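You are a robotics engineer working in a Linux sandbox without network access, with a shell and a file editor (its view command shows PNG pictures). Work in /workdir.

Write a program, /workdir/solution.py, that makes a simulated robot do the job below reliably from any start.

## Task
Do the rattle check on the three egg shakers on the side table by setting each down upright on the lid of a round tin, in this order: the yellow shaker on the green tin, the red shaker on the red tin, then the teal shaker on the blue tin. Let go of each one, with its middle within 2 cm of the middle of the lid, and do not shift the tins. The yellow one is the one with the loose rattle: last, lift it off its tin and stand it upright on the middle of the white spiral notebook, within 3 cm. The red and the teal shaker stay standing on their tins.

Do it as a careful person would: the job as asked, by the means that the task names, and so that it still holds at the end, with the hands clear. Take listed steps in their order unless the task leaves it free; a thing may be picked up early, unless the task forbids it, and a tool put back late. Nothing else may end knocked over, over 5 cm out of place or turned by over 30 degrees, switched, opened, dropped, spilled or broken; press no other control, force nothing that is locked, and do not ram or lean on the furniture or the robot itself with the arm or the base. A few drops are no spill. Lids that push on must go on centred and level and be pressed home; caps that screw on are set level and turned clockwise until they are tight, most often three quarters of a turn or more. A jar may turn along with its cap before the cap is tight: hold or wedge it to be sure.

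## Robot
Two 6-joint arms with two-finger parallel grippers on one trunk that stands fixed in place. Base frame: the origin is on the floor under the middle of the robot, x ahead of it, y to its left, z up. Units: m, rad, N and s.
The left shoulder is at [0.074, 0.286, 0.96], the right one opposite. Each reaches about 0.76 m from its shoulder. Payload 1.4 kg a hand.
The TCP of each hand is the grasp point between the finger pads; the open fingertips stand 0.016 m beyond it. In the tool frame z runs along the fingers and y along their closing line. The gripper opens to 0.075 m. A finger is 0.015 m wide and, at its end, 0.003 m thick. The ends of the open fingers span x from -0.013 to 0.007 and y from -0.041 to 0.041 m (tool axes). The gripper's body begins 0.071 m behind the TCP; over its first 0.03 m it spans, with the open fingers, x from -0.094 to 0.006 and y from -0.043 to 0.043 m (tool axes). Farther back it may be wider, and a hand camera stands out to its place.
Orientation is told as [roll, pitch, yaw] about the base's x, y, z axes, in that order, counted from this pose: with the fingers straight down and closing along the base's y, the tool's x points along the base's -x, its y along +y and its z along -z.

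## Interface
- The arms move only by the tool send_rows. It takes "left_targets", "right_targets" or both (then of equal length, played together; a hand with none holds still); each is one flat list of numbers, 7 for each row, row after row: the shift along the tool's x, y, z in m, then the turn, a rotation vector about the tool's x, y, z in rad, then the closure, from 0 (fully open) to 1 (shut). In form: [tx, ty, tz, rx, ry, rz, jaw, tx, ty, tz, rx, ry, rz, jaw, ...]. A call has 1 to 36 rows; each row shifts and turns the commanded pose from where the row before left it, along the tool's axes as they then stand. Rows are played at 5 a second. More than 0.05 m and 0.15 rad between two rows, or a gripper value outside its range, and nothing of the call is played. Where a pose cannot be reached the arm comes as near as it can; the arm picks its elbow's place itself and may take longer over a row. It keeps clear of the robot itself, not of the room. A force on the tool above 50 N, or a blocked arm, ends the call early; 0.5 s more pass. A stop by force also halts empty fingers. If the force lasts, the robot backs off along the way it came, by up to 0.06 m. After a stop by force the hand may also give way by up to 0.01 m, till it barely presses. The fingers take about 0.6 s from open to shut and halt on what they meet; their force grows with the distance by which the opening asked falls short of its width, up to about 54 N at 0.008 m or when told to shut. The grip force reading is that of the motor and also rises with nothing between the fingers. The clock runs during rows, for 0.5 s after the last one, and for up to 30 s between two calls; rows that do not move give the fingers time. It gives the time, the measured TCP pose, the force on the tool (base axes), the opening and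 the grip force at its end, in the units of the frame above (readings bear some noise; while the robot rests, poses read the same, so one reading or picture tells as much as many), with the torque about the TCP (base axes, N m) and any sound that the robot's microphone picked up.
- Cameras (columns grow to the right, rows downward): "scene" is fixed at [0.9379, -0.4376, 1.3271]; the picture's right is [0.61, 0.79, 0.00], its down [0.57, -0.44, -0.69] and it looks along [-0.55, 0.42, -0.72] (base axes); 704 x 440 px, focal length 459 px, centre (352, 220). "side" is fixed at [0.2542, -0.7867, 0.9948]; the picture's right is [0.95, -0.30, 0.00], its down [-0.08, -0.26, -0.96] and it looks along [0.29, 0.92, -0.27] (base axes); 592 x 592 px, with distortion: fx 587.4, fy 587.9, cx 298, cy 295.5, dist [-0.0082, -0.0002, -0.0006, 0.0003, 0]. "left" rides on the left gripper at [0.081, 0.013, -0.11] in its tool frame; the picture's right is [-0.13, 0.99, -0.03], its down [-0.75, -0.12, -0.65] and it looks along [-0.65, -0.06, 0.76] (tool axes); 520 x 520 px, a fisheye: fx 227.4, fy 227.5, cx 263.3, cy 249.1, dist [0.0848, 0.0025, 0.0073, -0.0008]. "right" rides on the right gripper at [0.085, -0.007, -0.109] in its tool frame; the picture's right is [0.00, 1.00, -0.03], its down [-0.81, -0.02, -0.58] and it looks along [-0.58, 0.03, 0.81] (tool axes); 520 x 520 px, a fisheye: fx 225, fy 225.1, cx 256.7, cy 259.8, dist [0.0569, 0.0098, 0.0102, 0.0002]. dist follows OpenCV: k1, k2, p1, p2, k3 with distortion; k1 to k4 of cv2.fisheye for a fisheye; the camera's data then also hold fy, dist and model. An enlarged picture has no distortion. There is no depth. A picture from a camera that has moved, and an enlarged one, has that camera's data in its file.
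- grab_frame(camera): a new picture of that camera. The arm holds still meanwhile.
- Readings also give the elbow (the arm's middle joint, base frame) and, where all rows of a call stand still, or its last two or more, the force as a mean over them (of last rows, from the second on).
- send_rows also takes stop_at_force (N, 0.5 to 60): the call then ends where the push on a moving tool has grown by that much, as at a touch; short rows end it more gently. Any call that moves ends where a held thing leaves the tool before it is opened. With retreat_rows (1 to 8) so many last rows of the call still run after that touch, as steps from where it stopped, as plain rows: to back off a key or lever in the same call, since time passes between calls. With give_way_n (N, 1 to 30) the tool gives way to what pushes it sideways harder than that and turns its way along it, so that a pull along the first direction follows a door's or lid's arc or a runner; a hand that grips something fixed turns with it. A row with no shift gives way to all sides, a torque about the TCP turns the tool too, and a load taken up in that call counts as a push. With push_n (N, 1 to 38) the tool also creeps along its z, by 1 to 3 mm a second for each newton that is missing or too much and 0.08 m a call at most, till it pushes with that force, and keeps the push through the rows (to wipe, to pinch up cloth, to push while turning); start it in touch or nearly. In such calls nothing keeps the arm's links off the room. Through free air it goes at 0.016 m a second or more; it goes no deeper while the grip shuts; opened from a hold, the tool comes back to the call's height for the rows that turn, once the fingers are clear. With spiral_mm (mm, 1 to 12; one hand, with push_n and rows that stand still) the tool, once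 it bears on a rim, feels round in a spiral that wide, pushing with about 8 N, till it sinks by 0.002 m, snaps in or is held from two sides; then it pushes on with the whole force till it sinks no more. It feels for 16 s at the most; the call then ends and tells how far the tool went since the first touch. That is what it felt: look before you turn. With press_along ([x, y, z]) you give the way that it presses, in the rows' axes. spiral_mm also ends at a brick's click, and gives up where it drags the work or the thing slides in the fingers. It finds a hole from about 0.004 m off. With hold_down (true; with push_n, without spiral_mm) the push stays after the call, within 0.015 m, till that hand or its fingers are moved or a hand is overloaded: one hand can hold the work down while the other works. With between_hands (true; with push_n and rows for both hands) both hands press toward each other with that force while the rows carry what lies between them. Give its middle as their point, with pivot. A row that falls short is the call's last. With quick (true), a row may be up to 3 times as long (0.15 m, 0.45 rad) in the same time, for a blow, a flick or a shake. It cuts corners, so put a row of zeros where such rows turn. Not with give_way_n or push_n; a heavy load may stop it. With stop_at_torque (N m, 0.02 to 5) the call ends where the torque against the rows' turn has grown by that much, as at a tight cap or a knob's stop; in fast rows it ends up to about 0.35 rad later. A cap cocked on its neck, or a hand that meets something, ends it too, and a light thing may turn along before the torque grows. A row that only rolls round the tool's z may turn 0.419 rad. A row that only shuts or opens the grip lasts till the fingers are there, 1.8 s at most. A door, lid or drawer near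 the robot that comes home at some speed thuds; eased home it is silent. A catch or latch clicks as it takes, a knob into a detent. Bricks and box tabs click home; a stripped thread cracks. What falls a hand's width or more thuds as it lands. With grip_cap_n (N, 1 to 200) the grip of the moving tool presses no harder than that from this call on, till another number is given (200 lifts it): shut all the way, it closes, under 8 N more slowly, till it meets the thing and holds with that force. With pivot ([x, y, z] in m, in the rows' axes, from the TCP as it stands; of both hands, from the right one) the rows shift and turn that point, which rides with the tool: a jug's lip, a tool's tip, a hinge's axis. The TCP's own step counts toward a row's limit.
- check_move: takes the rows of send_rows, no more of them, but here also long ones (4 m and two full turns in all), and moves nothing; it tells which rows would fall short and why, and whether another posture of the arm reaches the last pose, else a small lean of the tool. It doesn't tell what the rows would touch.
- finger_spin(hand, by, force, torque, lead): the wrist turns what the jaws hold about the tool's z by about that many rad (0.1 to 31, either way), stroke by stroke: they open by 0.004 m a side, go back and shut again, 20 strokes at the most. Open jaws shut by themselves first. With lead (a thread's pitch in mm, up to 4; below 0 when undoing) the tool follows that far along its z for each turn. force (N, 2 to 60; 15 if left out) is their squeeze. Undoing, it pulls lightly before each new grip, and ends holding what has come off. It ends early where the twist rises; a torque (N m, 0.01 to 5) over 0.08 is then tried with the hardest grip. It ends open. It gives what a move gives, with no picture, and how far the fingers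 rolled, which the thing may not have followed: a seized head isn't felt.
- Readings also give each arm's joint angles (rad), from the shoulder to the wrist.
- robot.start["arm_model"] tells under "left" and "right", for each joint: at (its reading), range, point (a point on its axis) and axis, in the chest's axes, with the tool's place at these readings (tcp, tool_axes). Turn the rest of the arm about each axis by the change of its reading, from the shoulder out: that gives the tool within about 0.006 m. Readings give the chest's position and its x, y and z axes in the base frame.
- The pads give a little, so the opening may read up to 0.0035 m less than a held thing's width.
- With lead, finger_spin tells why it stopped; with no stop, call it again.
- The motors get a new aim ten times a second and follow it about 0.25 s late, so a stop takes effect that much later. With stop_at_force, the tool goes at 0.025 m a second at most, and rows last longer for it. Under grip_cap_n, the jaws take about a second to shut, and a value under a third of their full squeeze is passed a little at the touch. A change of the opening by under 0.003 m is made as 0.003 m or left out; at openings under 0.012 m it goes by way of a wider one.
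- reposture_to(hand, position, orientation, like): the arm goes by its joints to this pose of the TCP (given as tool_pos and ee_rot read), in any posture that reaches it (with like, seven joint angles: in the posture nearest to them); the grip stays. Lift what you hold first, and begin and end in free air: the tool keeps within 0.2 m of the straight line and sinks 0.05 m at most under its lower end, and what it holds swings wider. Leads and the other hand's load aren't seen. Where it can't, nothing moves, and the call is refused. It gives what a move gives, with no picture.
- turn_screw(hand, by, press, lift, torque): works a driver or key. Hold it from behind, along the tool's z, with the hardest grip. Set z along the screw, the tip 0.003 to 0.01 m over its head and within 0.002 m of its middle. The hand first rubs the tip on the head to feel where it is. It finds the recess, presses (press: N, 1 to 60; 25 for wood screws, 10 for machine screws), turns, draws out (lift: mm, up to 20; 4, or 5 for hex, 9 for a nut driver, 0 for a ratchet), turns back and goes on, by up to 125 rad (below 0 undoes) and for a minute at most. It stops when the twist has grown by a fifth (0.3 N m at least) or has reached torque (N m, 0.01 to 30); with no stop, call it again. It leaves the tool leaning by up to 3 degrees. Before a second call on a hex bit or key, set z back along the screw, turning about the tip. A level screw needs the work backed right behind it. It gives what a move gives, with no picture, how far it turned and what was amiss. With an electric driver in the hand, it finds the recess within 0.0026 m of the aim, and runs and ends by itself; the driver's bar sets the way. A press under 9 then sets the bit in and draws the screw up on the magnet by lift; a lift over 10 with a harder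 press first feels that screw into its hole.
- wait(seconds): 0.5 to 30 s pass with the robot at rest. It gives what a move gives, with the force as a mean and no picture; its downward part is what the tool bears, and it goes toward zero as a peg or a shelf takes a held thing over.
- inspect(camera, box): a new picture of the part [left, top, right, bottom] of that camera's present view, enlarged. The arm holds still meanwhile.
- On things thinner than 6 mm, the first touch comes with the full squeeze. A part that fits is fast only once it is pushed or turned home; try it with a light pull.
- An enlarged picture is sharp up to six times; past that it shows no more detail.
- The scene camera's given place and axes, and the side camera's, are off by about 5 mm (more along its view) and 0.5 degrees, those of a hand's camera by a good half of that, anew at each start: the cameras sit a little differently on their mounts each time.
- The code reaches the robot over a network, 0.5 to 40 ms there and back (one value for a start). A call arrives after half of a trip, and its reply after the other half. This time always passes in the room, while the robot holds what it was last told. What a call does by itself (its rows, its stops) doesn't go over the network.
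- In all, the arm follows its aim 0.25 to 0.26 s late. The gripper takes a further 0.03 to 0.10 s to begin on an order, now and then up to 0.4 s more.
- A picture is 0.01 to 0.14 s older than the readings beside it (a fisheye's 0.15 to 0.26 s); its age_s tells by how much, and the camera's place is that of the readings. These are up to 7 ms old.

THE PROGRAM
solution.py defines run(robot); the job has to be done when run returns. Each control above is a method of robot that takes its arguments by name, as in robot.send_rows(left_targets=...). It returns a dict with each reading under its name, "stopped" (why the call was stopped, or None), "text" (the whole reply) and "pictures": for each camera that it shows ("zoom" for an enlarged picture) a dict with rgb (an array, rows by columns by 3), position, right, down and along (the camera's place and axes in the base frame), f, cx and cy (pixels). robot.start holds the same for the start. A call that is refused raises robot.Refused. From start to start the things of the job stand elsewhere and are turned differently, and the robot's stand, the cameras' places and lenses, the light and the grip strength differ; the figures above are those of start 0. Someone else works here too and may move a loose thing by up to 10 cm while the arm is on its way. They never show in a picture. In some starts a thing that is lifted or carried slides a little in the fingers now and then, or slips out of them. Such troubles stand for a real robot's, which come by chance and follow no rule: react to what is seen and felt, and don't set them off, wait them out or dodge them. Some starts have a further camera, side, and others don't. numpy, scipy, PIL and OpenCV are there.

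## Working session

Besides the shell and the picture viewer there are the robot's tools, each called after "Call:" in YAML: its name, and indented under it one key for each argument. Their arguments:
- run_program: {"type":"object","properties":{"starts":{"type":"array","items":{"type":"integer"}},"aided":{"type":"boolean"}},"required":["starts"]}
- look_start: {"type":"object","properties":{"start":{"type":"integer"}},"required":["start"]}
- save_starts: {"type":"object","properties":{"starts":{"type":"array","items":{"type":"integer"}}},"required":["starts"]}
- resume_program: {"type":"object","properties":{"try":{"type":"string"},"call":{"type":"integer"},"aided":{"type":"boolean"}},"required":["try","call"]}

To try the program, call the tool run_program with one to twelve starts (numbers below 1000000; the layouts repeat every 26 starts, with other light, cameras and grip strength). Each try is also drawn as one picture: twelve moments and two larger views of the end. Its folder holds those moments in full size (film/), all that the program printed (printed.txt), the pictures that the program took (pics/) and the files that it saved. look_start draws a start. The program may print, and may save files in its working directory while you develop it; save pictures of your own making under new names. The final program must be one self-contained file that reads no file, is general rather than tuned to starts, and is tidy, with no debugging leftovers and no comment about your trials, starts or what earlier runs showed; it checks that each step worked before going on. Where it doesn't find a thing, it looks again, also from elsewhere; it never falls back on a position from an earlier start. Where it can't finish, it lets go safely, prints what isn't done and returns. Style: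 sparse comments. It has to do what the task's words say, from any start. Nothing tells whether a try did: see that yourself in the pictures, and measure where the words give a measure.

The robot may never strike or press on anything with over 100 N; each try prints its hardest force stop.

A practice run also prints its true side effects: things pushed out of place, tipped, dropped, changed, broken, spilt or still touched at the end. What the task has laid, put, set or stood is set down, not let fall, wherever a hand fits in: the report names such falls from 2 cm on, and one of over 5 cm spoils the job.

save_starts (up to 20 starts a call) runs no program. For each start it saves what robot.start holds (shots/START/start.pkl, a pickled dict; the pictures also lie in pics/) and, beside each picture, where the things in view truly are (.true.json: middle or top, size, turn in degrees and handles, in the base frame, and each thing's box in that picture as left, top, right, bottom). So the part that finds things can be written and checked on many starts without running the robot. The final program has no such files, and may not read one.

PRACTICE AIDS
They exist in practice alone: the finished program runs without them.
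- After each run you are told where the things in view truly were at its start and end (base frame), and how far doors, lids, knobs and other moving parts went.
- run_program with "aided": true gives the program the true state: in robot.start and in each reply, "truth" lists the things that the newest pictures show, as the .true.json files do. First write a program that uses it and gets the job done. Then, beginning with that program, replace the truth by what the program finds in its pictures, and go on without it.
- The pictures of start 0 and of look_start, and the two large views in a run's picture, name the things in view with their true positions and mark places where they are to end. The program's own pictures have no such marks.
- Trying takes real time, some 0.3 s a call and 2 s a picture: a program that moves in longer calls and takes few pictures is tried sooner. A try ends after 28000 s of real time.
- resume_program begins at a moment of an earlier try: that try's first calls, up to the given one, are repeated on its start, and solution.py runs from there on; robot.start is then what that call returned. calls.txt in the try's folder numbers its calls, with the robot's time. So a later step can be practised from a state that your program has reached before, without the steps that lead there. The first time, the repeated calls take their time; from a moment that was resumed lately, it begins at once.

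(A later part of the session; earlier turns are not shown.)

```bash
cd /workdir && ls && ls src tmp runs && wc -l src/* && cat src/a_kin.py src/b_vision.py
```

```text
pics
runs
shots
solution.py
src
start0
tmp
runs:
003_start0
004_start0
005_start0

src:
a_kin.py
b_vision.py
c_world.py
d_hand.py
e_plan.py
f_job.py

tmp:
a.png
b.png
build.sh
col.py
dbg.py
ev1.py
ev2.py
ev3.py
ev4.py
fing.py
fing2.py
kin.py
m.py
mont.py
probe1.py
probe2.py
probe_lib.py
prof.py
prof2.py
rows.pkl
truth.py
   94 src/a_kin.py
  387 src/b_vision.py
  229 src/c_world.py
  105 src/d_hand.py
  176 src/e_plan.py
  298 src/f_job.py
 1289 total
from collections import namedtuple
from contextlib import suppress

import cv2
import numpy as np
from scipy.linalg import block_diag
from scipy.spatial import ConvexHull, cKDTree
from scipy.spatial.transform import Rotation

UP = np.array([0.0, 0.0, 1.0])
FINGERS_DOWN = np.diag([-1.0, 1.0, -1.0])


def unit(v):
    return v / np.linalg.norm(v, axis=-1, keepdims=True)


def distance(a, b):
    """Distance seen from above."""
    return np.linalg.norm(a[..., :2] - b[..., :2], axis=-1)


def turn(rotvec):
    return Rotation.from_rotvec(rotvec).as_matrix()


def rotvec(matrix):
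    return Rotation.from_matrix(matrix).as_rotvec()


def wrap(angle):
    return (angle + np.pi) % (2 * np.pi) - np.pi


def attitude(heading, tilt, roll=0.0):
    """Tool axes with the fingers leaning by tilt from straight down toward heading."""
    angles = np.stack(np.broadcast_arrays(heading, -np.asarray(tilt), roll), -1)
    return Rotation.from_euler("ZYZ", angles).as_matrix() @ FINGERS_DOWN


def tool_pose(reading, side):
    axes = Rotation.from_euler("xyz", reading[side + "_ee_rot"]).as_matrix() @ FINGERS_DOWN
    return np.array(reading[side + "_tool_pos"], float), axes


class Kinematics:
    """Closed-form, elbow-up postures of one arm, for many tool poses at once."""

    def __init__(self, start, side):
        model = start["arm_model"][side]
        chest = np.array(start["chest position"])
        point, axis = np.array(model["point"]) + chest, np.array(model["axis"])
        tcp, axes = np.array(model["tcp"]) + chest, np.array(model["tool_axes"])
        wrist = point[6] + axis[6] * ((point[5] - point[6]) @ axis[6])
        self.wrist = axes.T @ (wrist - tcp)
        self.base = np.r_[point[0, :2], point[1, 2]]
        self.offset = np.linalg.norm(point[1] - self.base)
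        self.upper = np.linalg.norm(point[3] - point[1])
        self.fore = np.linalg.norm(point[4] - point[3])
        self.neck = np.linalg.norm(wrist - point[4])
        used = [0, 1, 3, 4, 5, 6]
        self.limits = np.array(model["range"])[used]
        outward = np.cross(axes[:, 2], axis[4])
        self.sign = np.sign([axis[0, 2], 1, 1, 1, axis[5] @ outward, axis[6] @ axes[:, 2]])
        self.zero = np.zeros(6)
        self.zero = np.array(model["at"])[used] - self.solve(tcp[None], axes[None])["joints"][0]

    def solve(self, tcp, axes):
        wrist = tcp + axes @ self.wrist
        out = unit((wrist - self.base) * [1, 1, 0])
        across = np.cross(UP, out)
        fingers = axes[:, :, 2]
        sideways = np.sum(fingers * across, 1)
        neck = unit(fingers - sideways[:, None] * across)
        knuckle = wrist - self.neck * neck
        shoulder = self.base + self.offset * out
        ahead, above = np.sum((knuckle - shoulder) * out, 1), (knuckle - shoulder)[:, 2]
        span = np.hypot(ahead, above)
        a, b = self.upper, self.fore
        bend = np.arccos(np.clip((span**2 - a * a - b * b) / (2 * a * b), -1, 1))
        rise = np.arctan2(above, ahead) + np.arctan2(b * np.sin(bend), a + b * np.cos(bend))
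        dip = np.arctan2(-neck[:, 2], np.sum(neck * out, 1))
        outward = np.cross(neck, across)
        roll = np.arctan2(np.sum(outward * axes[:, :, 1], 1), -np.sum(outward * axes[:, :, 0], 1))
        joints = self.zero + self.sign * np.stack(
            [np.arctan2(out[:, 1], out[:, 0]), -rise, bend, rise - bend + dip,
             np.arcsin(np.clip(sideways, -1, 1)), roll], 1)
        return {
            "joints": joints,
            "spare_reach": a + b - span,
            "spare_angle": np.minimum(joints - self.limits[:, 0], self.limits[:, 1] - joints).min(1),
            "elbow": shoulder + a * (np.cos(rise)[:, None] * out + np.sin(rise)[:, None] * UP),
            "knuckle": knuckle, "wrist": wrist, "outward": outward,
        }


# Shapes at scale 1, as (radius, height) rings about a shaker's middle and a lid's top.
EGG_RADIUS, EGG_HEIGHT = 0.022, 0.056
TIN_RADIUS, TIN_HEIGHT = 0.030, 0.022
BOOK_SIZE = np.array([0.163, 0.228, 0.012])
EGG_RINGS = [(0.009, -0.028), (0.0189, -0.0188), (0.022, -0.0035), (0.0197, 0.0128),
             (0.0105, 0.026), (0.001, 0.028)]
LID_RINGS = [(0.0295, -0.009), (0.0295, -0.001), (0.0287, 0.0)]
PRINTED_RING = 0.0244
HUES = {"red": (-25, 14), "yellow": (33, 68), "green": (80, 155), "teal": (158, 205), "blue": (203, 260)}
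EGGS = ["yellow shaker", "red shaker", "teal shaker"]
TINS = ["green tin", "red tin", "blue tin"]
BOOK, TABLE = "notebook", "table"


def frame_about(axis, hint):
    """Rows: a first direction square to hint, a second one toward hint, and axis."""
    first = np.cross(hint, axis)
    if np.linalg.norm(first) < 1e-4:
        first = np.cross(np.eye(3)[np.argmin(np.abs(axis))], axis)
    first = unit(first)
    return np.array([first, np.cross(axis, first), axis])


def ring_points(rings, axis, count=32):
    angle = np.linspace(0, 2 * np.pi, count, endpoint=False)
    points = [np.c_[r * np.cos(angle), r * np.sin(angle), np.full(count, z)] for r, z in rings]
    return np.concatenate(points) @ frame_about(axis, axis)


def hue_sat_val(rgb):
    flat = np.ascontiguousarray(rgb, np.float32).reshape(-1, 1, 3)
    hue, sat, val = np.moveaxis(cv2.cvtColor(flat, cv2.COLOR_RGB2HSV).reshape(rgb.shape), -1, 0)
    return (hue + 60) % 360 - 60, sat, val


def colour_match(rgb, colour, wood_hue):
    """0 to 1 for each pixel. Red and yellow are told from the wood by the wood's own hue."""
    hue, sat, val = hue_sat_val(rgb)
    low, high = HUES[colour]
    if colour == "red":
        low, high, soft, least = -45, wood_hue - 9, 5, 0.50
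    elif colour == "yellow":
        low, high, soft, least = wood_hue + 8, 74, 5, 0.52
    else:
        low, high, soft, least = low - 10, high + 5, 12, 0.24
    inside = np.clip(0.5 + np.minimum(hue - low, high - hue) / soft, 0, 1)
    return inside * np.clip(0.5 + (sat - least) / 0.12, 0, 1) * np.clip((sat * val - 5) / 6, 0, 1)


class View:
    """One picture with its lens. Points are in the camera's own axes."""

    def __init__(self, picture, source=None):
        self.source, self.tool, self.mount = source, None, None
        self.rgb = cv2.GaussianBlur(np.asarray(picture["rgb"], np.float32), (0, 0), 0.7)
        self.size = np.array(self.rgb.shape[1::-1])
        self.position = np.array(picture["position"], float)
        axes = np.array([picture["right"], picture["down"], picture["along"]], float).T
        self.axes = Rotation.from_matrix(axes).as_matrix()
        self.f = np.array([picture["f"], picture.get("fy", picture["f"])], float)
        self.centre = np.array([picture["cx"], picture["cy"]]) - 0.5
        self.fisheye = picture.get("model") == "fisheye"
        self.dist = np.r_[picture.get("dist", []), np.zeros(5)][:5]

    def bend(self, angle):
        return angle * np.polyval(np.r_[self.dist[3::-1], 1], angle**2)

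    def pixels(self, points):
        flat, depth = points[..., :2], points[..., 2:]
        if self.fisheye:
            off = np.linalg.norm(flat, axis=-1, keepdims=True) + 1e-12
            return flat / off * self.bend(np.arctan2(off, depth)) * self.f + self.centre
        flat = flat / np.maximum(depth, 1e-3)
        return flat * self.stretch(flat) * self.f + self.centre

    def stretch(self, flat):
        square = np.minimum(np.sum(flat**2, -1, keepdims=True), 1.5)
        return np.polyval([self.dist[4], self.dist[1], self.dist[0], 1], square)

    def rays(self, pixels):
        seen = (np.asarray(pixels, float) - self.centre) / self.f
        if self.fisheye:
            off = np.linalg.norm(seen, axis=-1, keepdims=True) + 1e-12
            table = np.linspace(0, 1.7, 200)
            angle = np.interp(off, self.bend(table), table)
            return np.concatenate([seen / off * np.sin(angle), np.cos(angle)], -1)
        flat = seen
        for _ in range(4):
            flat = seen / self.stretch(flat)
        return unit(np.concatenate([flat, np.ones_like(flat[..., :1])], -1))

    def shows(self, points, border=2):
        pixels = self.pixels(points)
        inside = np.all((pixels > border) & (pixels < self.size - 1 - border), -1)
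        return inside & (unit(points)[..., 2] > 0.42)

    def sample(self, points):
        pixels = np.clip(self.pixels(points), -10, 5000).astype(np.float32)
        grid = pixels.reshape(len(pixels), -1, 2)
        return cv2.remap(self.rgb, grid, None, cv2.INTER_LINEAR).reshape(points.shape)


def wood_hue_in(rgb, fallback=23.0):
    hue, sat, val = hue_sat_val(rgb)
    wood = (hue > 10) & (hue < 37) & (sat > 0.55) & (val > 25)
    if wood.mean() < 0.02:
        return fallback
    order = np.argsort(hue[wood])
    weight = np.cumsum(((sat * val)[wood] ** 2)[order])
    return float(hue[wood][order][np.searchsorted(weight, weight[-1] / 2)])


def blob_seeds(view, name):
    """Rough places, at scale 1, of the blobs that have the thing's colour."""
    radius = EGG_RADIUS if name in EGGS else TIN_RADIUS
    colour = name.split()[0]
    smooth = cv2.GaussianBlur(view.rgb, (0, 0), 1.0)
    wood_hue = wood_hue_in(smooth[::3, ::3])
    seeds = []
    for shift in {"red": (-3, 1), "yellow": (2, 7)}.get(colour, (0,)):
        mask = (colour_match(smooth, colour, wood_hue + shift) > 0.6).astype(np.uint8)
        mask = cv2.morphologyEx(mask, cv2.MORPH_CLOSE, np.ones((3, 3) if name in EGGS else (5, 5)))
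        mask = cv2.morphologyEx(mask, cv2.MORPH_OPEN, np.ones((3, 3)))
        blobs = cv2.findContours(mask, cv2.RETR_EXTERNAL, cv2.CHAIN_APPROX_NONE)[0]
        for blob in sorted(blobs, key=cv2.contourArea, reverse=True)[:12]:
            area = cv2.contourArea(blob)
            if area < 50 or area < 0.6 * cv2.contourArea(cv2.convexHull(blob)):
                continue
            rim = view.rays(cv2.convexHull(blob)[:, 0])
            frame = frame_about(unit(rim.mean(0)), UP)
            flat = rim @ frame.T
            middle, size = cv2.minEnclosingCircle((1000 * flat[:, :2] / flat[:, 2:]).astype(np.float32))
            size *= 0.00085 if name in EGGS else 0.00103
            found = [(unit(np.r_[middle, 1000] @ frame), size)]
            if name in EGGS:
                x, y, w, h = cv2.boundingRect(blob)
                filled = cv2.drawContours(np.zeros((h + 2, w + 2), np.uint8), [blob], 0, 1, -1, offset=(1 - x, 1 - y))
                _, width, _, (u, v) = cv2.minMaxLoc(cv2.distanceTransform(filled, cv2.DIST_L2, 5))
                here, beside = view.rays([[x + u - 1, y + v - 1], [x + u - 1 + width, y + v - 1]])
                found.append((here, 1.03 * np.linalg.norm(here - beside)))
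            for ray, size in found:
                seed = ray * radius / size
                if 0.06 < radius / size < 2.6 and not any(alike(seed, s, 0.3 * radius, 0.12) for s in seeds):
                    seeds.append(seed)
    return seeds


def alike(a, b, across, deeper):
    far_a, far_b = np.linalg.norm(a), np.linalg.norm(b)
    return np.linalg.norm(a / far_a - b / far_b) * far_a < across and abs(np.log(far_a / far_b)) < deeper


def outward_normals(loop):
    normals = unit(np.roll(loop, -1, 0) - np.roll(loop, 1, 0) + 1e-12)[:, ::-1] * [1, -1]
    return normals * np.sign(np.sum(normals * loop))


def strongest(response, offsets, scope):
    """Offset and height of each row's peak; a peak out of scope has no height."""
    peak = np.argmax(response * np.exp(-0.5 * (offsets / (1.5 * scope)) ** 2), 1)
    return offsets[peak], response[np.arange(len(peak)), peak] * (np.abs(offsets[peak]) < scope)


class Outline:
    """A thing's outline in a view: fitted to the colours first, then to the edges."""

    COUNT = 56

    def __init__(self, view, name, place, up, axis=None):
        self.view, self.name, self.colour = view, name, name.split()[0]
        self.place, self.up, self.axis = np.array(place, float), up, up if axis is None else axis
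        self.radius = EGG_RADIUS if name in EGGS else TIN_RADIUS
        self.body = ring_points(EGG_RINGS if name in EGGS else LID_RINGS, self.axis)
        self.ring = self.support = self.purity = self.match = 0.0
        self.right_colour = False
        self.trace()
        around = view.sample(self.lift(self.points[:, None] * np.linspace(1.5, 3, 6)[:, None]))
        self.wood_hue = wood_hue_in(around, None) or wood_hue_in(view.rgb[::6, ::6])
        if self.fit_colours(0.5) > 0.2 and self.fit_colours(0.18) > 0.25:
            for _ in range(3):
                self.fit_edges()
            self.judge_inside()

    def trace(self):
        self.far = np.linalg.norm(self.place)
        self.frame = frame_about(self.place / self.far, self.axis)
        flat = self.flatten(self.body)
        hull = flat[cv2.convexHull((flat * 1000).astype(np.float32), returnPoints=False)[:, 0]]
        hull = np.r_[hull, hull[:1]]
        length = np.r_[0, np.cumsum(np.linalg.norm(np.diff(hull, axis=0), axis=1))]
        at = np.linspace(0, length[-1], self.COUNT, endpoint=False)
        self.points = np.c_[np.interp(at, length, hull[:, 0]), np.interp(at, length, hull[:, 1])]
        self.normals = outward_normals(self.points)
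        self.design = np.c_[self.normals, np.sum(self.normals * self.points, 1) / self.radius]
        ends = self.view.pixels(self.lift(np.array([[0, 0], [0.001, 0], [0, 0.001]])))
        self.pixel = 0.001 / max(np.linalg.norm(ends[1:] - ends[0], axis=1).mean(), 1e-3)

    def flatten(self, body):
        points = (self.place + body) @ self.frame.T
        return points[:, :2] / np.maximum(points[:, 2:], 0.01) * self.far

    def lift(self, flat):
        return self.place + flat @ self.frame[:2]

    def across(self, offsets):
        points = self.lift(self.points[:, None] + offsets[:, None] * self.normals[:, None])
        return self.view.sample(points), self.view.shows(points)

    def shift(self, change):
        self.place = self.lift(change[:2]) / (1 + change[2] / self.radius)
        self.trace()

    def fit_colours(self, scope):
        step = scope * self.radius / 8
        band = int(np.clip(round(max(0.14 * self.radius, 2 * self.pixel) / step), 2, 14))
        rgb, seen = self.across(np.arange(-20 - band, 21 + band) * step)
        total = np.cumsum(colour_match(rgb, self.colour, self.wood_hue), 1) / band
        drop = 2 * total[:, band:-band] - total[:, :-2 * band] - total[:, 2 * band:]
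        drop = np.maximum(drop, -0.2) * seen[:, 2 * band:]
        moves = np.mgrid[-8:9, -8:9, -5:6].reshape(3, -1).T
        index = np.clip(np.floor(moves @ self.design.T).astype(int) + 20, 0, 40)
        score = drop[np.arange(self.COUNT), index].mean(1)
        self.shift(moves[np.argmax(score)] * step)
        self.match = score.max()
        return self.match

    def rim_edges(self, offsets, scope):
        rgb, seen = self.across(offsets)
        inner = self.across(-scope * np.array([0.8, 1.2, 1.7, 2.1]))[0]
        own = colour_match(inner, self.colour, self.wood_hue).max(1)
        contrast = rgb[:, -4:].mean(1) - rgb[:, 2:6].mean(1) + 1e-6
        if self.name in TINS:
            paint = np.percentile(inner.reshape(-1, 3), 35, axis=0)
            white = unit(1.6 * paint.max() * np.array([1, 0.93, 0.82]) - paint + 1e-6)
            contrast -= np.outer(contrast @ white, white) * (0.85 if self.radius < 25 * self.pixel else 0)
        slope = np.sum((rgb[:, 4:] - rgb[:, :-4]) * unit(contrast)[:, None], 2)
        miss, strength = strongest(slope, offsets[2:-2], scope)
        return self.design, miss, np.clip(strength / 4 - 0.3, 0, 1) * (own > 0.4) * seen.all(1)

    def printed_ring(self, offsets, scope):
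        flat = self.flatten(ring_points([(PRINTED_RING, 0)], self.axis, self.COUNT))
        normals = outward_normals(flat)
        points = self.lift(flat[:, None] + offsets[:, None] * normals[:, None])
        rgb = self.view.sample(points)
        pale = rgb.min(-1) / (np.median(rgb.max(-1)) + 5)
        ridge = pale[:, 5:-5] - np.maximum(pale[:, 10:], pale[:, :-10])
        miss, strength = strongest(ridge, offsets[5:-5], scope)
        design = np.c_[normals, np.sum(normals * flat, 1) / self.radius]
        open_view = -self.axis @ self.frame[2] * self.radius > 3 * self.pixel
        return design, miss, np.clip(strength / 0.03 - 0.4, 0, 1) * self.view.shows(points).all(1) * open_view

    def fit_edges(self):
        grain = max(self.pixel, 0.02 * self.radius)
        scope = max(2.2 * grain, 0.09 * self.radius)
        offsets = np.arange(-scope - 1.5 * grain, scope + 1.6 * grain, grain / 3)
        parts = [self.rim_edges(offsets, scope)]
        if self.name in TINS:
            parts.append(self.printed_ring(offsets, scope))
        design, miss, trust = map(np.concatenate, zip(*parts))
        change = np.zeros(3)
        for width in (2.0, 1.2, 0.8, 0.6, 0.6):
            error = (miss - design @ change) / grain
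            weight = trust / (1 + (error / width) ** 2) ** 2
            normal = design.T @ (design * weight[:, None]) + 0.05 * np.eye(3)
            change = np.linalg.solve(normal, design.T @ (weight * miss))
        fits = trust * np.exp(-0.5 * (error / 0.9) ** 2)
        self.support, self.ring = fits[:self.COUNT].mean(), fits[self.COUNT:].sum() / self.COUNT
        spread = np.linalg.inv(normal) * (1.2 * grain) ** 2
        self.spread = spread + np.diag([0.0004, 0.0004, 0.007 * self.radius + 0.25 * self.pixel]) ** 2
        self.shift(change)

    def judge_inside(self):
        middle = self.points.mean(0)
        points = self.lift(middle + (self.points - middle)[:, None] * np.sqrt(np.linspace(0.02, 0.75, 14))[:, None])
        rgb = self.view.sample(points)
        self.purity = colour_match(rgb, self.colour, self.wood_hue).mean()
        hue, sat, _ = hue_sat_val(rgb)
        low, high = HUES[self.colour]
        vivid = np.percentile(sat, 70) > {"red": 0.6, "yellow": 0.62, "teal": 0.42}.get(self.colour, 0.28)
        self.right_colour = vivid and low < np.median(hue[sat >= np.median(sat)]) < high
        if self.name == "red shaker":
            lid = Outline(self.view, "red tin", self.place * TIN_RADIUS / EGG_RADIUS, self.up)
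            self.ring = lid.ring if alike(lid.place, self.place, 0.014, 0.6) else 0.0

    @property
    def merit(self):
        return self.support + self.match + (self.ring if self.name in TINS else 0)

    @property
    def clear(self):
        """Good enough to say by itself that the thing is there."""
        if self.name in TINS:
            return self.right_colour and self.support > 0.5 and self.match > 0.5 and self.ring > 0.5
        return self.likely and self.support > 0.66 and self.match > 0.55 and self.merit > 1.32

    @property
    def likely(self):
        """Good enough where the thing is expected anyway."""
        if self.name in TINS:
            return self.support > 0.35 and self.match > 0.38 and self.purity > 0.4
        return (self.right_colour and self.support > 0.5 and self.match > 0.42 and self.purity > 0.75
                and self.ring < 0.5)


FINGER_EDGE = np.array([[-0.035, 0.0387, -0.021], [-0.008, 0.0381, 0.017], [0.0073, 0.0394, 0.017],
                        [0.006, 0.046, -0.0115], [0.006, 0.0573, -0.039]])


def seat_camera(view, place, axes):
    """The hand camera's place in the tool, corrected so that the open fingers' edges fit."""
    points, ahead = [], []
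    for edge in (FINGER_EDGE, FINGER_EDGE * [1, -1, 1]):
        for a, b, count in zip(edge, edge[1:], (9, 4, 8, 9)):
            points.append(a + np.outer((np.arange(count) + 0.5) / count, b - a))
            ahead.append(points[-1] + 0.001 * unit(b - a))
    points, ahead = np.concatenate(points), np.concatenate(ahead)
    normals = unit(view.pixels((ahead - place) @ axes) - view.pixels((points - place) @ axes))[:, ::-1] * [1, -1]
    shade = np.log(view.rgb + 15)
    for step in (0.0015, 0.0003):
        places = place + step * np.mgrid[-6:7, -6:7, -6:7].reshape(3, -1).T
        pixels = view.pixels((points - places[:, None]) @ axes)
        one, other = (cv2.remap(shade, (pixels + n).astype(np.float32), None, cv2.INTER_LINEAR)
                      for n in (normals, -normals))
        place = places[np.argmax(np.sqrt(np.linalg.norm(one - other, axis=2) + 0.02).mean(1))]
    return place


class TopView:
    """A picture redrawn from above on a level plane."""

    def __init__(self, view, camera, middle, half, cell):
        self.eye, axes = camera
        self.cell, self.corner, self.height = cell, middle[:2] - half, middle[2]
        steps = np.arange(-half, half, cell)
        self.xy = middle[:2] + np.stack(np.meshgrid(steps, steps), -1)
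        points = (np.dstack([self.xy, np.full(self.xy.shape[:2], middle[2])]) - self.eye) @ axes
        self.rgb, self.seen = view.sample(points), view.shows(points)

    def at(self, layer, xy):
        column, row = np.moveaxis(np.clip(np.rint((xy - self.corner) / self.cell), 0, len(layer) - 1).astype(int), -1, 0)
        return layer[row, column]

    def wood(self):
        hue, sat, val = hue_sat_val(cv2.GaussianBlur(self.rgb, (0, 0), 1))
        return self.seen & (np.abs(hue - wood_hue_in(self.rgb)) < 9) & (sat > 0.56) & (val > 14)


def fit_book(top, size, reach):
    """Score, middle and turn of the written page within reach of the top view's middle."""
    plain = cv2.medianBlur(top.rgb.astype(np.uint8), 7).astype(np.float32)
    _, sat, val = hue_sat_val(plain)
    paper = np.clip((0.52 - sat) / 0.1, 0, 1) * np.clip((val - 30) / 20, 0, 1) * top.seen
    grey = top.rgb.mean(2)
    ink = (grey < 0.8 * cv2.morphologyEx(grey, cv2.MORPH_CLOSE, np.ones((7, 7)))) * cv2.erode(paper, np.ones((3, 3)))
    shade, wood = np.log(plain + 10), top.wood()
    window = (int(0.7 * size[0] / top.cell),) * 2
    inside = np.clip(cv2.blur(ink, window) / 0.08, 0, 1) * cv2.blur(paper - 3.0 * wood, window)

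    along = np.linspace(-0.85, 0.85, 9)
    normals = np.repeat([[1.0, 0], [0, 1], [-1, 0], [0, -1]], len(along), 0)
    border = (normals + normals[:, ::-1] * np.tile(along, 4)[:, None]) * size[:2] / 2

    def best(middles, angles, band):
        results = []
        for angle in angles:
            spin = turn([0, 0, angle])[:2, :2]
            edge, out = middles[:, None] + border @ spin.T, normals @ spin.T
            flank = np.maximum(np.sum((top.eye[:2] - edge) * out, 2), 0) * size[2] / (top.eye[2] - top.height)
            inner, deeper, outer = edge - band * out, edge - (band + 0.012) * out, edge + (band + flank[..., None]) * out
            step = np.linalg.norm(top.at(shade, inner) - top.at(shade, outer), axis=2)
            step -= np.linalg.norm(top.at(shade, inner) - top.at(shade, deeper), axis=2)
            proof = np.clip(step / 0.5, 0, 1) * top.at(paper, inner) - top.at(wood, inner)
            proof = np.where(top.at(top.seen, outer) & top.at(top.seen, deeper), proof, 0.25).mean(1)
            score = proof * np.clip(top.at(wood, outer).mean(1) / 0.12, 0.3, 1)
            near_best = score > score.max() - 0.004
            results.append((score.max(), middles[near_best & (distance(middles, middles[np.argmax(score)]) < 0.012)].mean(0), angle))
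        return max(results, key=lambda result: result[0])

    hopeful = (inside > 0.35) & (distance(top.xy, top.xy.mean((0, 1))) < reach)
    middles = top.xy[::3, ::3][hopeful[::3, ::3]]
    if not len(middles):
        return 0.0, None, None
    _, middle, angle = best(middles, np.radians(np.arange(0, 180, 4)), 0.008)
    fine = middle + 0.002 * np.mgrid[-5:6, -5:6].reshape(2, -1).T
    return best(fine, angle + np.radians(np.arange(-4, 5)), 0.005)
```

```bash
cd /workdir && cat src/c_world.py src/d_hand.py
```

```text
class World:
    """Kalman filter over the table's height, the things' sizes and places, and each camera's and arm's error."""

    GATE = 30.0

    def __init__(self):
        doubts = {TABLE: [0.15], "scale": [0.015, 0.015]}
        doubts.update({name: [0.3, 0.3] for name in EGGS + TINS})
        doubts.update({name: [0.004, 0.004, 0.007, 0.007, 0.007, 0.007] for name in ("scene", "side")})
        doubts.update({name: [0.007] * 3 + [0.05] * 3 for name in ("left", "right")})
        ends = np.cumsum([len(doubt) for doubt in doubts.values()])
        self.part = {name: slice(end - len(doubts[name]), end) for name, end in zip(doubts, ends)}
        self.cov = np.diag(np.concatenate(list(doubts.values())) ** 2)
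        self.cov[self.part["scale"], self.part["scale"]] += 0.07**2
        self.state = np.zeros(len(self.cov))
        self.state[:3] = 0.6, 1, 1
        self.rests_on = {name: TABLE for name in EGGS}
        self.axis = {name: UP for name in EGGS}
        self.known, self.seen, self.held = set(), {}, None
        self.book_xy = self.book_turn = None
        self.book_trust = 0.0
        self.wood = np.zeros((0, 2))
        self.last_tool = {}

    table = property(lambda self: self.state[0])
    egg_scale = property(lambda self: self.state[1])
    tin_scale = property(lambda self: self.state[2])
    book_size = property(lambda self: BOOK_SIZE * self.state[2])

    def level(self, support, state=None):
        state = self.state if state is None else state
        return state[0] + state[2] * {TABLE: 0, BOOK: BOOK_SIZE[2]}.get(support, TIN_HEIGHT)

    def upright(self, name):
        return self.axis[name][2] > 0.9

    def place(self, name, state=None):
        """A shaker's middle, or the middle of a lid's or the notebook's top."""
        state = self.state if state is None else state
        if name not in EGGS:
            return np.append(self.book_xy if name == BOOK else state[self.part[name]], self.level(name, state))
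        rise = EGG_HEIGHT / 2 if self.upright(name) else EGG_RADIUS - 0.0007
        return np.append(state[self.part[name]], self.level(self.rests_on[name], state) + state[1] * rise)

    def true_tool(self, side, read, state=None):
        error = (self.state if state is None else state)[self.part[side]]
        return read[0] + read[1] @ error[:3], read[1] @ turn(error[3:])

    def read_tool(self, side, true):
        error = self.state[self.part[side]]
        axes = true[1] @ turn(-error[3:])
        return true[0] - axes @ error[:3], axes

    def camera(self, view, state=None):
        if view.tool is None:
            return self.true_tool(view.source, (view.position, view.axes), state)
        tcp, axes = self.true_tool(view.source, view.tool, state)
        return tcp + axes @ view.mount[0], axes @ view.mount[1]

    def located(self, outline):
        eye, axes = self.camera(outline.view)
        return eye + axes @ outline.place * self.state[1 if outline.name in EGGS else 2]

    def book_gap(self, xy):
        local = (xy[..., :2] - self.book_xy) @ turn([0, 0, self.book_turn])[:2, :2]
        over = np.abs(local) - self.book_size[:2] / 2
        return np.linalg.norm(np.maximum(over, 0), axis=-1) + np.minimum(over.max(-1), 0)

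    def support_at(self, xy):
        for tin in self.known & set(TINS):
            if distance(xy, self.place(tin)) < (TIN_RADIUS + 0.008) * self.tin_scale:
                return tin
        return BOOK if BOOK in self.known and self.book_gap(xy) < 0 else TABLE

    def misfit(self, outlines, state):
        cameras = {view: self.camera(view, state) for view in {o.view for o in outlines}}
        errors = []
        for o in outlines:
            eye, axes = cameras[o.view]
            u, v, depth = o.frame @ ((self.place(o.name, state) - eye) @ axes) / state[1 if o.name in EGGS else 2]
            zoom = o.far / max(depth, 0.02)
            errors += [u * zoom, v * zoom, (zoom - 1) * o.radius]
        return np.array(errors)

    def trial(self, outlines, freed):
        """The filter's update, with the freed things' places forgotten, and how badly each outline fits the rest."""
        prior, cov = self.state.copy(), self.cov.copy()
        for name in freed:
            part = self.part[name]
            prior[part] = self.located(min((o for o in outlines if o.name == name), key=lambda o: o.far))[:2]
            cov[part] = cov[:, part] = 0
            cov[part, part] = 0.2**2 * np.eye(2)
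        noise = block_diag(*[o.spread for o in outlines])
        state = prior
        used = {TABLE, "scale"} | {o.name for o in outlines} | {o.view.source for o in outlines}
        for _ in range(8):
            error = self.misfit(outlines, state)
            slope = np.zeros((len(error), len(state)))
            for i in np.r_[tuple(self.part[name] for name in used)]:
                slope[:, i] = (self.misfit(outlines, state + 1e-6 * (np.arange(len(state)) == i)) - error) / 1e-6
            weight = np.linalg.inv(slope @ cov @ slope.T + noise)
            pull = weight @ (error + slope @ (prior - state))
            state, before = prior - cov @ slope.T @ pull, state
            if np.abs(state - before).max() < 0.001:
                break
        blocks = [slice(i, i + 3) for i in range(0, len(error), 3)]
        badness = [pull[b] @ np.linalg.solve(weight[b, b], pull[b]) for b in blocks]
        cov = cov - cov @ slope.T @ weight @ slope @ cov
        return state, (cov + cov.T) / 2, badness

    def absorb(self, outlines):
        """Takes in the outlines that agree. A clear one that disagrees means that its thing has been moved."""
        outlines, freed, rested = list(outlines), set(), dict(self.rests_on)

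        def free(outline):
            freed.add(outline.name)
            if outline.name in EGGS:
                self.rests_on[outline.name] = self.support_for(outline)

        for outline in sorted(outlines, key=lambda o: -o.far):
            if outline.name not in self.known:
                free(outline)
        while outlines:
            state, cov, badness = self.trial(outlines, freed & {o.name for o in outlines})
            worst = outlines[int(np.argmax(badness))]
            if max(badness) < self.GATE:
                self.state, self.cov = state, cov
                self.badness = badness  #dbg
                break
            note("   misfit", worst.view.source, worst.name, round(max(badness)), worst.clear, worst.name in freed)  #dbg
            if worst.clear and worst.name not in freed:
                free(worst)
            else:
                outlines.remove(worst)
        names = {o.name for o in outlines}
        self.rests_on.update({name: rested[name] for name in EGGS if name not in names})
        self.known |= names
        self.seen.update({o.name: o for o in sorted(outlines, key=lambda o: o.merit)})

    def support_for(self, outline):
        """What a shaker seen so rests on: the surface that agrees best with its apparent size."""
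        if not self.known:
            return TABLE
        eye, spot = self.camera(outline.view)[0], self.located(outline)
        rise = self.place(outline.name)[2] - self.level(self.rests_on[outline.name])
        stretches = np.linspace(0.9, 1.06, 33)
        spots = eye + np.outer(stretches, spot - eye)
        supports = [self.support_at(s) for s in spots]
        off = spots[:, 2] - rise - [self.level(s) for s in supports]
        return supports[np.argmin((off / 0.004) ** 2 + ((stretches - 0.99) / 0.025) ** 2)]

    def on_table(self, outline):
        spot, eye = self.located(outline), self.camera(outline.view)[0]
        slack = 0.03 + 0.1 * np.linalg.norm(spot - eye) + 2 * np.sqrt(self.cov[0, 0])
        near = not self.known or min(distance(spot, self.place(name)) for name in self.known) < 0.5
        return near and abs(spot[2] - self.table - 0.03) < slack

    def sight(self, view, name):
        """The thing's outline: where it is expected, or else wherever a clear one shows."""
        eye, axes = self.camera(view)
        up, axis = UP @ axes, self.axis.get(name, UP) @ axes
        expected = None
        if name in self.known:
            seed = (self.place(name) - eye) @ axes / self.state[1 if name in EGGS else 2]
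            if view.shows(seed) and np.linalg.norm(seed) > 0.06:
                expected = Outline(view, name, seed, up, axis)
                if expected.clear:
                    return expected
        found = [Outline(view, name, seed, up, axis) for seed in blob_seeds(view, name)]
        found = [o for o in found if o.clear and self.on_table(o)]
        if found:
            return max(found, key=lambda o: o.merit)
        return expected if expected and expected.likely else None

    def drift(self, view):
        tcp, axes = self.last_tool.get(view.source, view.tool)
        way = np.linalg.norm(view.tool[0] - tcp) + 0.2 * np.linalg.norm(rotvec(axes.T @ view.tool[1]))
        part = self.part[view.source]
        self.cov[part, part] += np.diag([0.0007**2 + way * 0.01**2] * 3 + [0.003**2 + way * 0.04**2] * 3)
        self.last_tool[view.source] = view.tool

    def observe(self, views):
        for view in views:
            if view.tool is not None:
                self.drift(view)
        for name in EGGS + TINS:
            self.loosen(name, 0.0005)
        self.seen = {}
        self.absorb(filter(None, (self.sight(view, name) for view in views for name in TINS + EGGS if name != self.held)))

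    def loosen(self, name, doubt):
        self.cov[self.part[name], self.part[name]] += doubt**2 * np.eye(2)

    def observe_book(self, view):
        camera = self.camera(view)
        others = self.known - {BOOK}
        if not others or camera[0][2] < self.table + 0.09:
            return
        if BOOK in self.known:
            middle, reach = self.place(BOOK), 0.15
        else:
            middle, reach = np.append(np.mean([self.place(n)[:2] for n in others], 0), self.level(BOOK)), 0.4
        score, xy, angle = fit_book(TopView(view, camera, middle, reach + 0.19, 0.002), self.book_size, reach)
        self.book_fit = score, xy, angle  #dbg
        if score < 0.55:
            return
        trust = (score - 0.5) ** 2 * unit(camera[0] - np.append(xy, middle[2]))[2] ** 2
        if BOOK not in self.known or (distance(xy, self.book_xy) > 0.015 and (score > 0.7 or trust > self.book_trust)):
            self.book_xy, self.book_turn, self.book_trust = xy, angle, 0.0
        if distance(xy, self.book_xy) <= 0.015:
            share = trust / (trust + self.book_trust)
            self.book_xy = self.book_xy + share * (xy - self.book_xy)
            self.book_turn += share * wrap(2 * (angle - self.book_turn)) / 2
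            self.book_trust = max(self.book_trust, trust)
            self.known.add(BOOK)
            self.seen[BOOK] = score

    def observe_wood(self, view):
        """Adds the bare wood round the things to the map of the table's top."""
        places = np.array([self.place(name) for name in self.known - {BOOK}])
        top = TopView(view, self.camera(view), np.append(places.mean(0)[:2], self.table), 0.4, 0.005)
        near = distance(top.xy[:, :, None], places).min(2)
        wood = cv2.morphologyEx((top.wood() & (near < 0.16)).astype(np.uint8), cv2.MORPH_OPEN, np.ones((3, 3)))
        labels = cv2.connectedComponents(wood, connectivity=4)[1]
        sizes = np.bincount(labels[near < 0.07], minlength=2)
        cells = top.xy[labels == 1 + np.argmax(sizes[1:])]
        self.wood = np.unique(np.rint(np.r_[self.wood, cells] * 200), axis=0) / 200


OPENING = 0.075
GRIP_FORCE = 18
FINGER_BALLS = np.array([[0.003, 0.038, 0.012, 0.004], [-0.009, 0.038, 0.012, 0.004], [0.002, 0.041, -0.008, 0.005],
                         [-0.02, 0.041, -0.008, 0.005], [-0.002, 0.048, -0.035, 0.008], [-0.035, 0.046, -0.035, 0.008],
                         [-0.004, 0.058, -0.062, 0.01], [-0.045, 0.052, -0.065, 0.012], [-0.087, 0.045, -0.066, 0.008]])
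BODY_BALLS = np.array([[-0.008, y, -0.082, 0.015] for y in (-0.03, 0, 0.03)]
                      + [[-0.078, y, -0.087, 0.018] for y in (-0.028, 0.028)] + [[-0.044, 0, -0.12, 0.032]])


def between(start, goal, shares):
    shares = np.asarray(shares)[:, None]
    return start[0] + shares * (goal[0] - start[0]), start[1] @ turn(shares * rotvec(start[1].T @ goal[1]))


class Hand:
    """One arm: its motion, its camera and its shape."""

    def __init__(self, robot, world, side):
        self.robot, self.world, self.side = robot, world, side
        self.kinematics = Kinematics(robot.start, side)
        self.read = self.aim = tool_pose(robot.start, side)
        self.width, self.closure = robot.start[side + "_gripper_width"], 0.0
        picture = robot.start["pictures"].get(side) or self.picture()
        view, (tcp, axes) = View(picture), self.read
        self.given = axes.T @ (view.position - tcp), axes.T @ view.axes
        if self.width < OPENING - 0.002:
            self.grip(0.0)
            picture = self.picture()
        self.mount = seat_camera(View(picture), *self.given), self.given[1]
        self.first_view = self.view(picture)
        cube = self.given[0] - 0.014 * self.given[1][:, 2]
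        corners = cube + 0.011 * (2 * np.mgrid[:2, :2, :2].reshape(3, -1).T - 1) @ self.given[1].T
        stick = np.linspace(cube, BODY_BALLS[-1, :3], 6)[1:4]
        self.shape = np.r_[FINGER_BALLS, FINGER_BALLS * [1, -1, 1, 1], BODY_BALLS, [np.append(cube, 0.013)],
                           np.c_[corners, [0.002] * 8], np.c_[stick, [0.008] * 3]]
        self.radii = np.r_[self.shape[:, 3], 0.035, 0.038, 0.045, 0.04, 0.04, 0.055, 0.045]

    @property
    def pose(self):
        return self.world.true_tool(self.side, self.read)

    def picture(self):
        return self.robot.grab_frame(camera=self.side)["pictures"][self.side]

    def view(self, picture=None):
        view = View(picture or self.picture(), self.side)
        axes = view.axes @ self.given[1].T
        view.tool, view.mount = (view.position - axes @ self.given[0], axes), self.mount
        self.read = view.tool
        return view

    def posture(self, tcp, axes):
        return self.kinematics.solve(*self.world.read_tool(self.side, (tcp, axes)))

    def balls(self, tcp, axes):
        """Middles of the balls that cover the hand and the arm, for each pose."""
        arm = self.posture(tcp, axes)
        knuckle, elbow = arm["knuckle"], arm["elbow"]
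        wrist = tcp + axes @ self.kinematics.wrist
        links = [wrist, wrist + 0.068 * arm["outward"], knuckle, (2 * knuckle + elbow) / 3, (knuckle + 2 * elbow) / 3,
                 elbow, (elbow + self.kinematics.base) / 2]
        return np.concatenate([tcp[:, None] + self.shape[:, :3] @ axes.transpose(0, 2, 1), np.stack(links, 1)], 1)

    def balls_now(self):
        return self.balls(self.pose[0][None], self.pose[1][None])[0]

    def send(self, rows, **options):
        """Plays the rows; tells whether they were all played as asked."""
        for first in range(0, len(rows), 36):
            flat = [float(value) for row in rows[first:first + 36] for value in row]
            reply = self.robot.send_rows(**{self.side + "_targets": flat}, **options)
            self.read, self.width = tool_pose(reply, self.side), reply[self.side + "_gripper_width"]
            if reply["stopped"] or "as far as" in reply["text"] or np.linalg.norm(self.read[0] - self.aim[0]) > 0.03 and first + 36 >= len(rows):
                note("   !! cut short", reply["stopped"], [l for l in reply["text"].split("\n") if "row" in l], self.read[0] - self.aim[0])  #dbg
                self.aim = self.read
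                return False
        return True

    def follow(self, aims, speed):
        """Moves through poses that are given as the arm reads them, easing into and out of each leg."""
        rows = []
        for aim in aims:
            seconds = max(np.linalg.norm(aim[0] - self.aim[0]) / speed, np.linalg.norm(rotvec(self.aim[1].T @ aim[1])) / 0.45)
            count = int(np.ceil(5 * seconds - 1e-3))
            for tcp, axes in zip(*between(self.aim, aim, (1 - np.cos(np.pi * np.arange(1, count + 1) / count)) / 2)) if count else ():
                rows.append([*(tcp - self.aim[0]) @ self.aim[1], *rotvec(self.aim[1].T @ axes), self.closure])
                self.aim = tcp, axes
        return self.send(rows + [[0] * 6 + [self.closure]])

    def travel(self, poses, speed=0.14):
        return self.follow([self.world.read_tool(self.side, pose) for pose in poses], speed)

    def nudge(self, shift, axes=None, speed=0.04):
        """Shifts the aim, and turns it by what the tool lacks of axes. This works off the joints' slack."""
        lack = np.zeros(3) if axes is None else 0.8 * rotvec(axes @ self.pose[1].T)
        tcp, axes = self.aim[0] + shift, turn(lack) @ self.aim[1]
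        arm = self.kinematics.solve(tcp[None], axes[None])
        tcp += 1.05 * min(arm["spare_reach"][0] - 0.0005, 0) * unit((arm["knuckle"][0] - self.kinematics.base) * [1, 1, 0])
        return self.follow([(tcp, axes)], speed)

    def grip(self, closure):
        self.closure = closure
        return self.send([[0] * 6 + [closure]] * 4, grip_cap_n=GRIP_FORCE)
```

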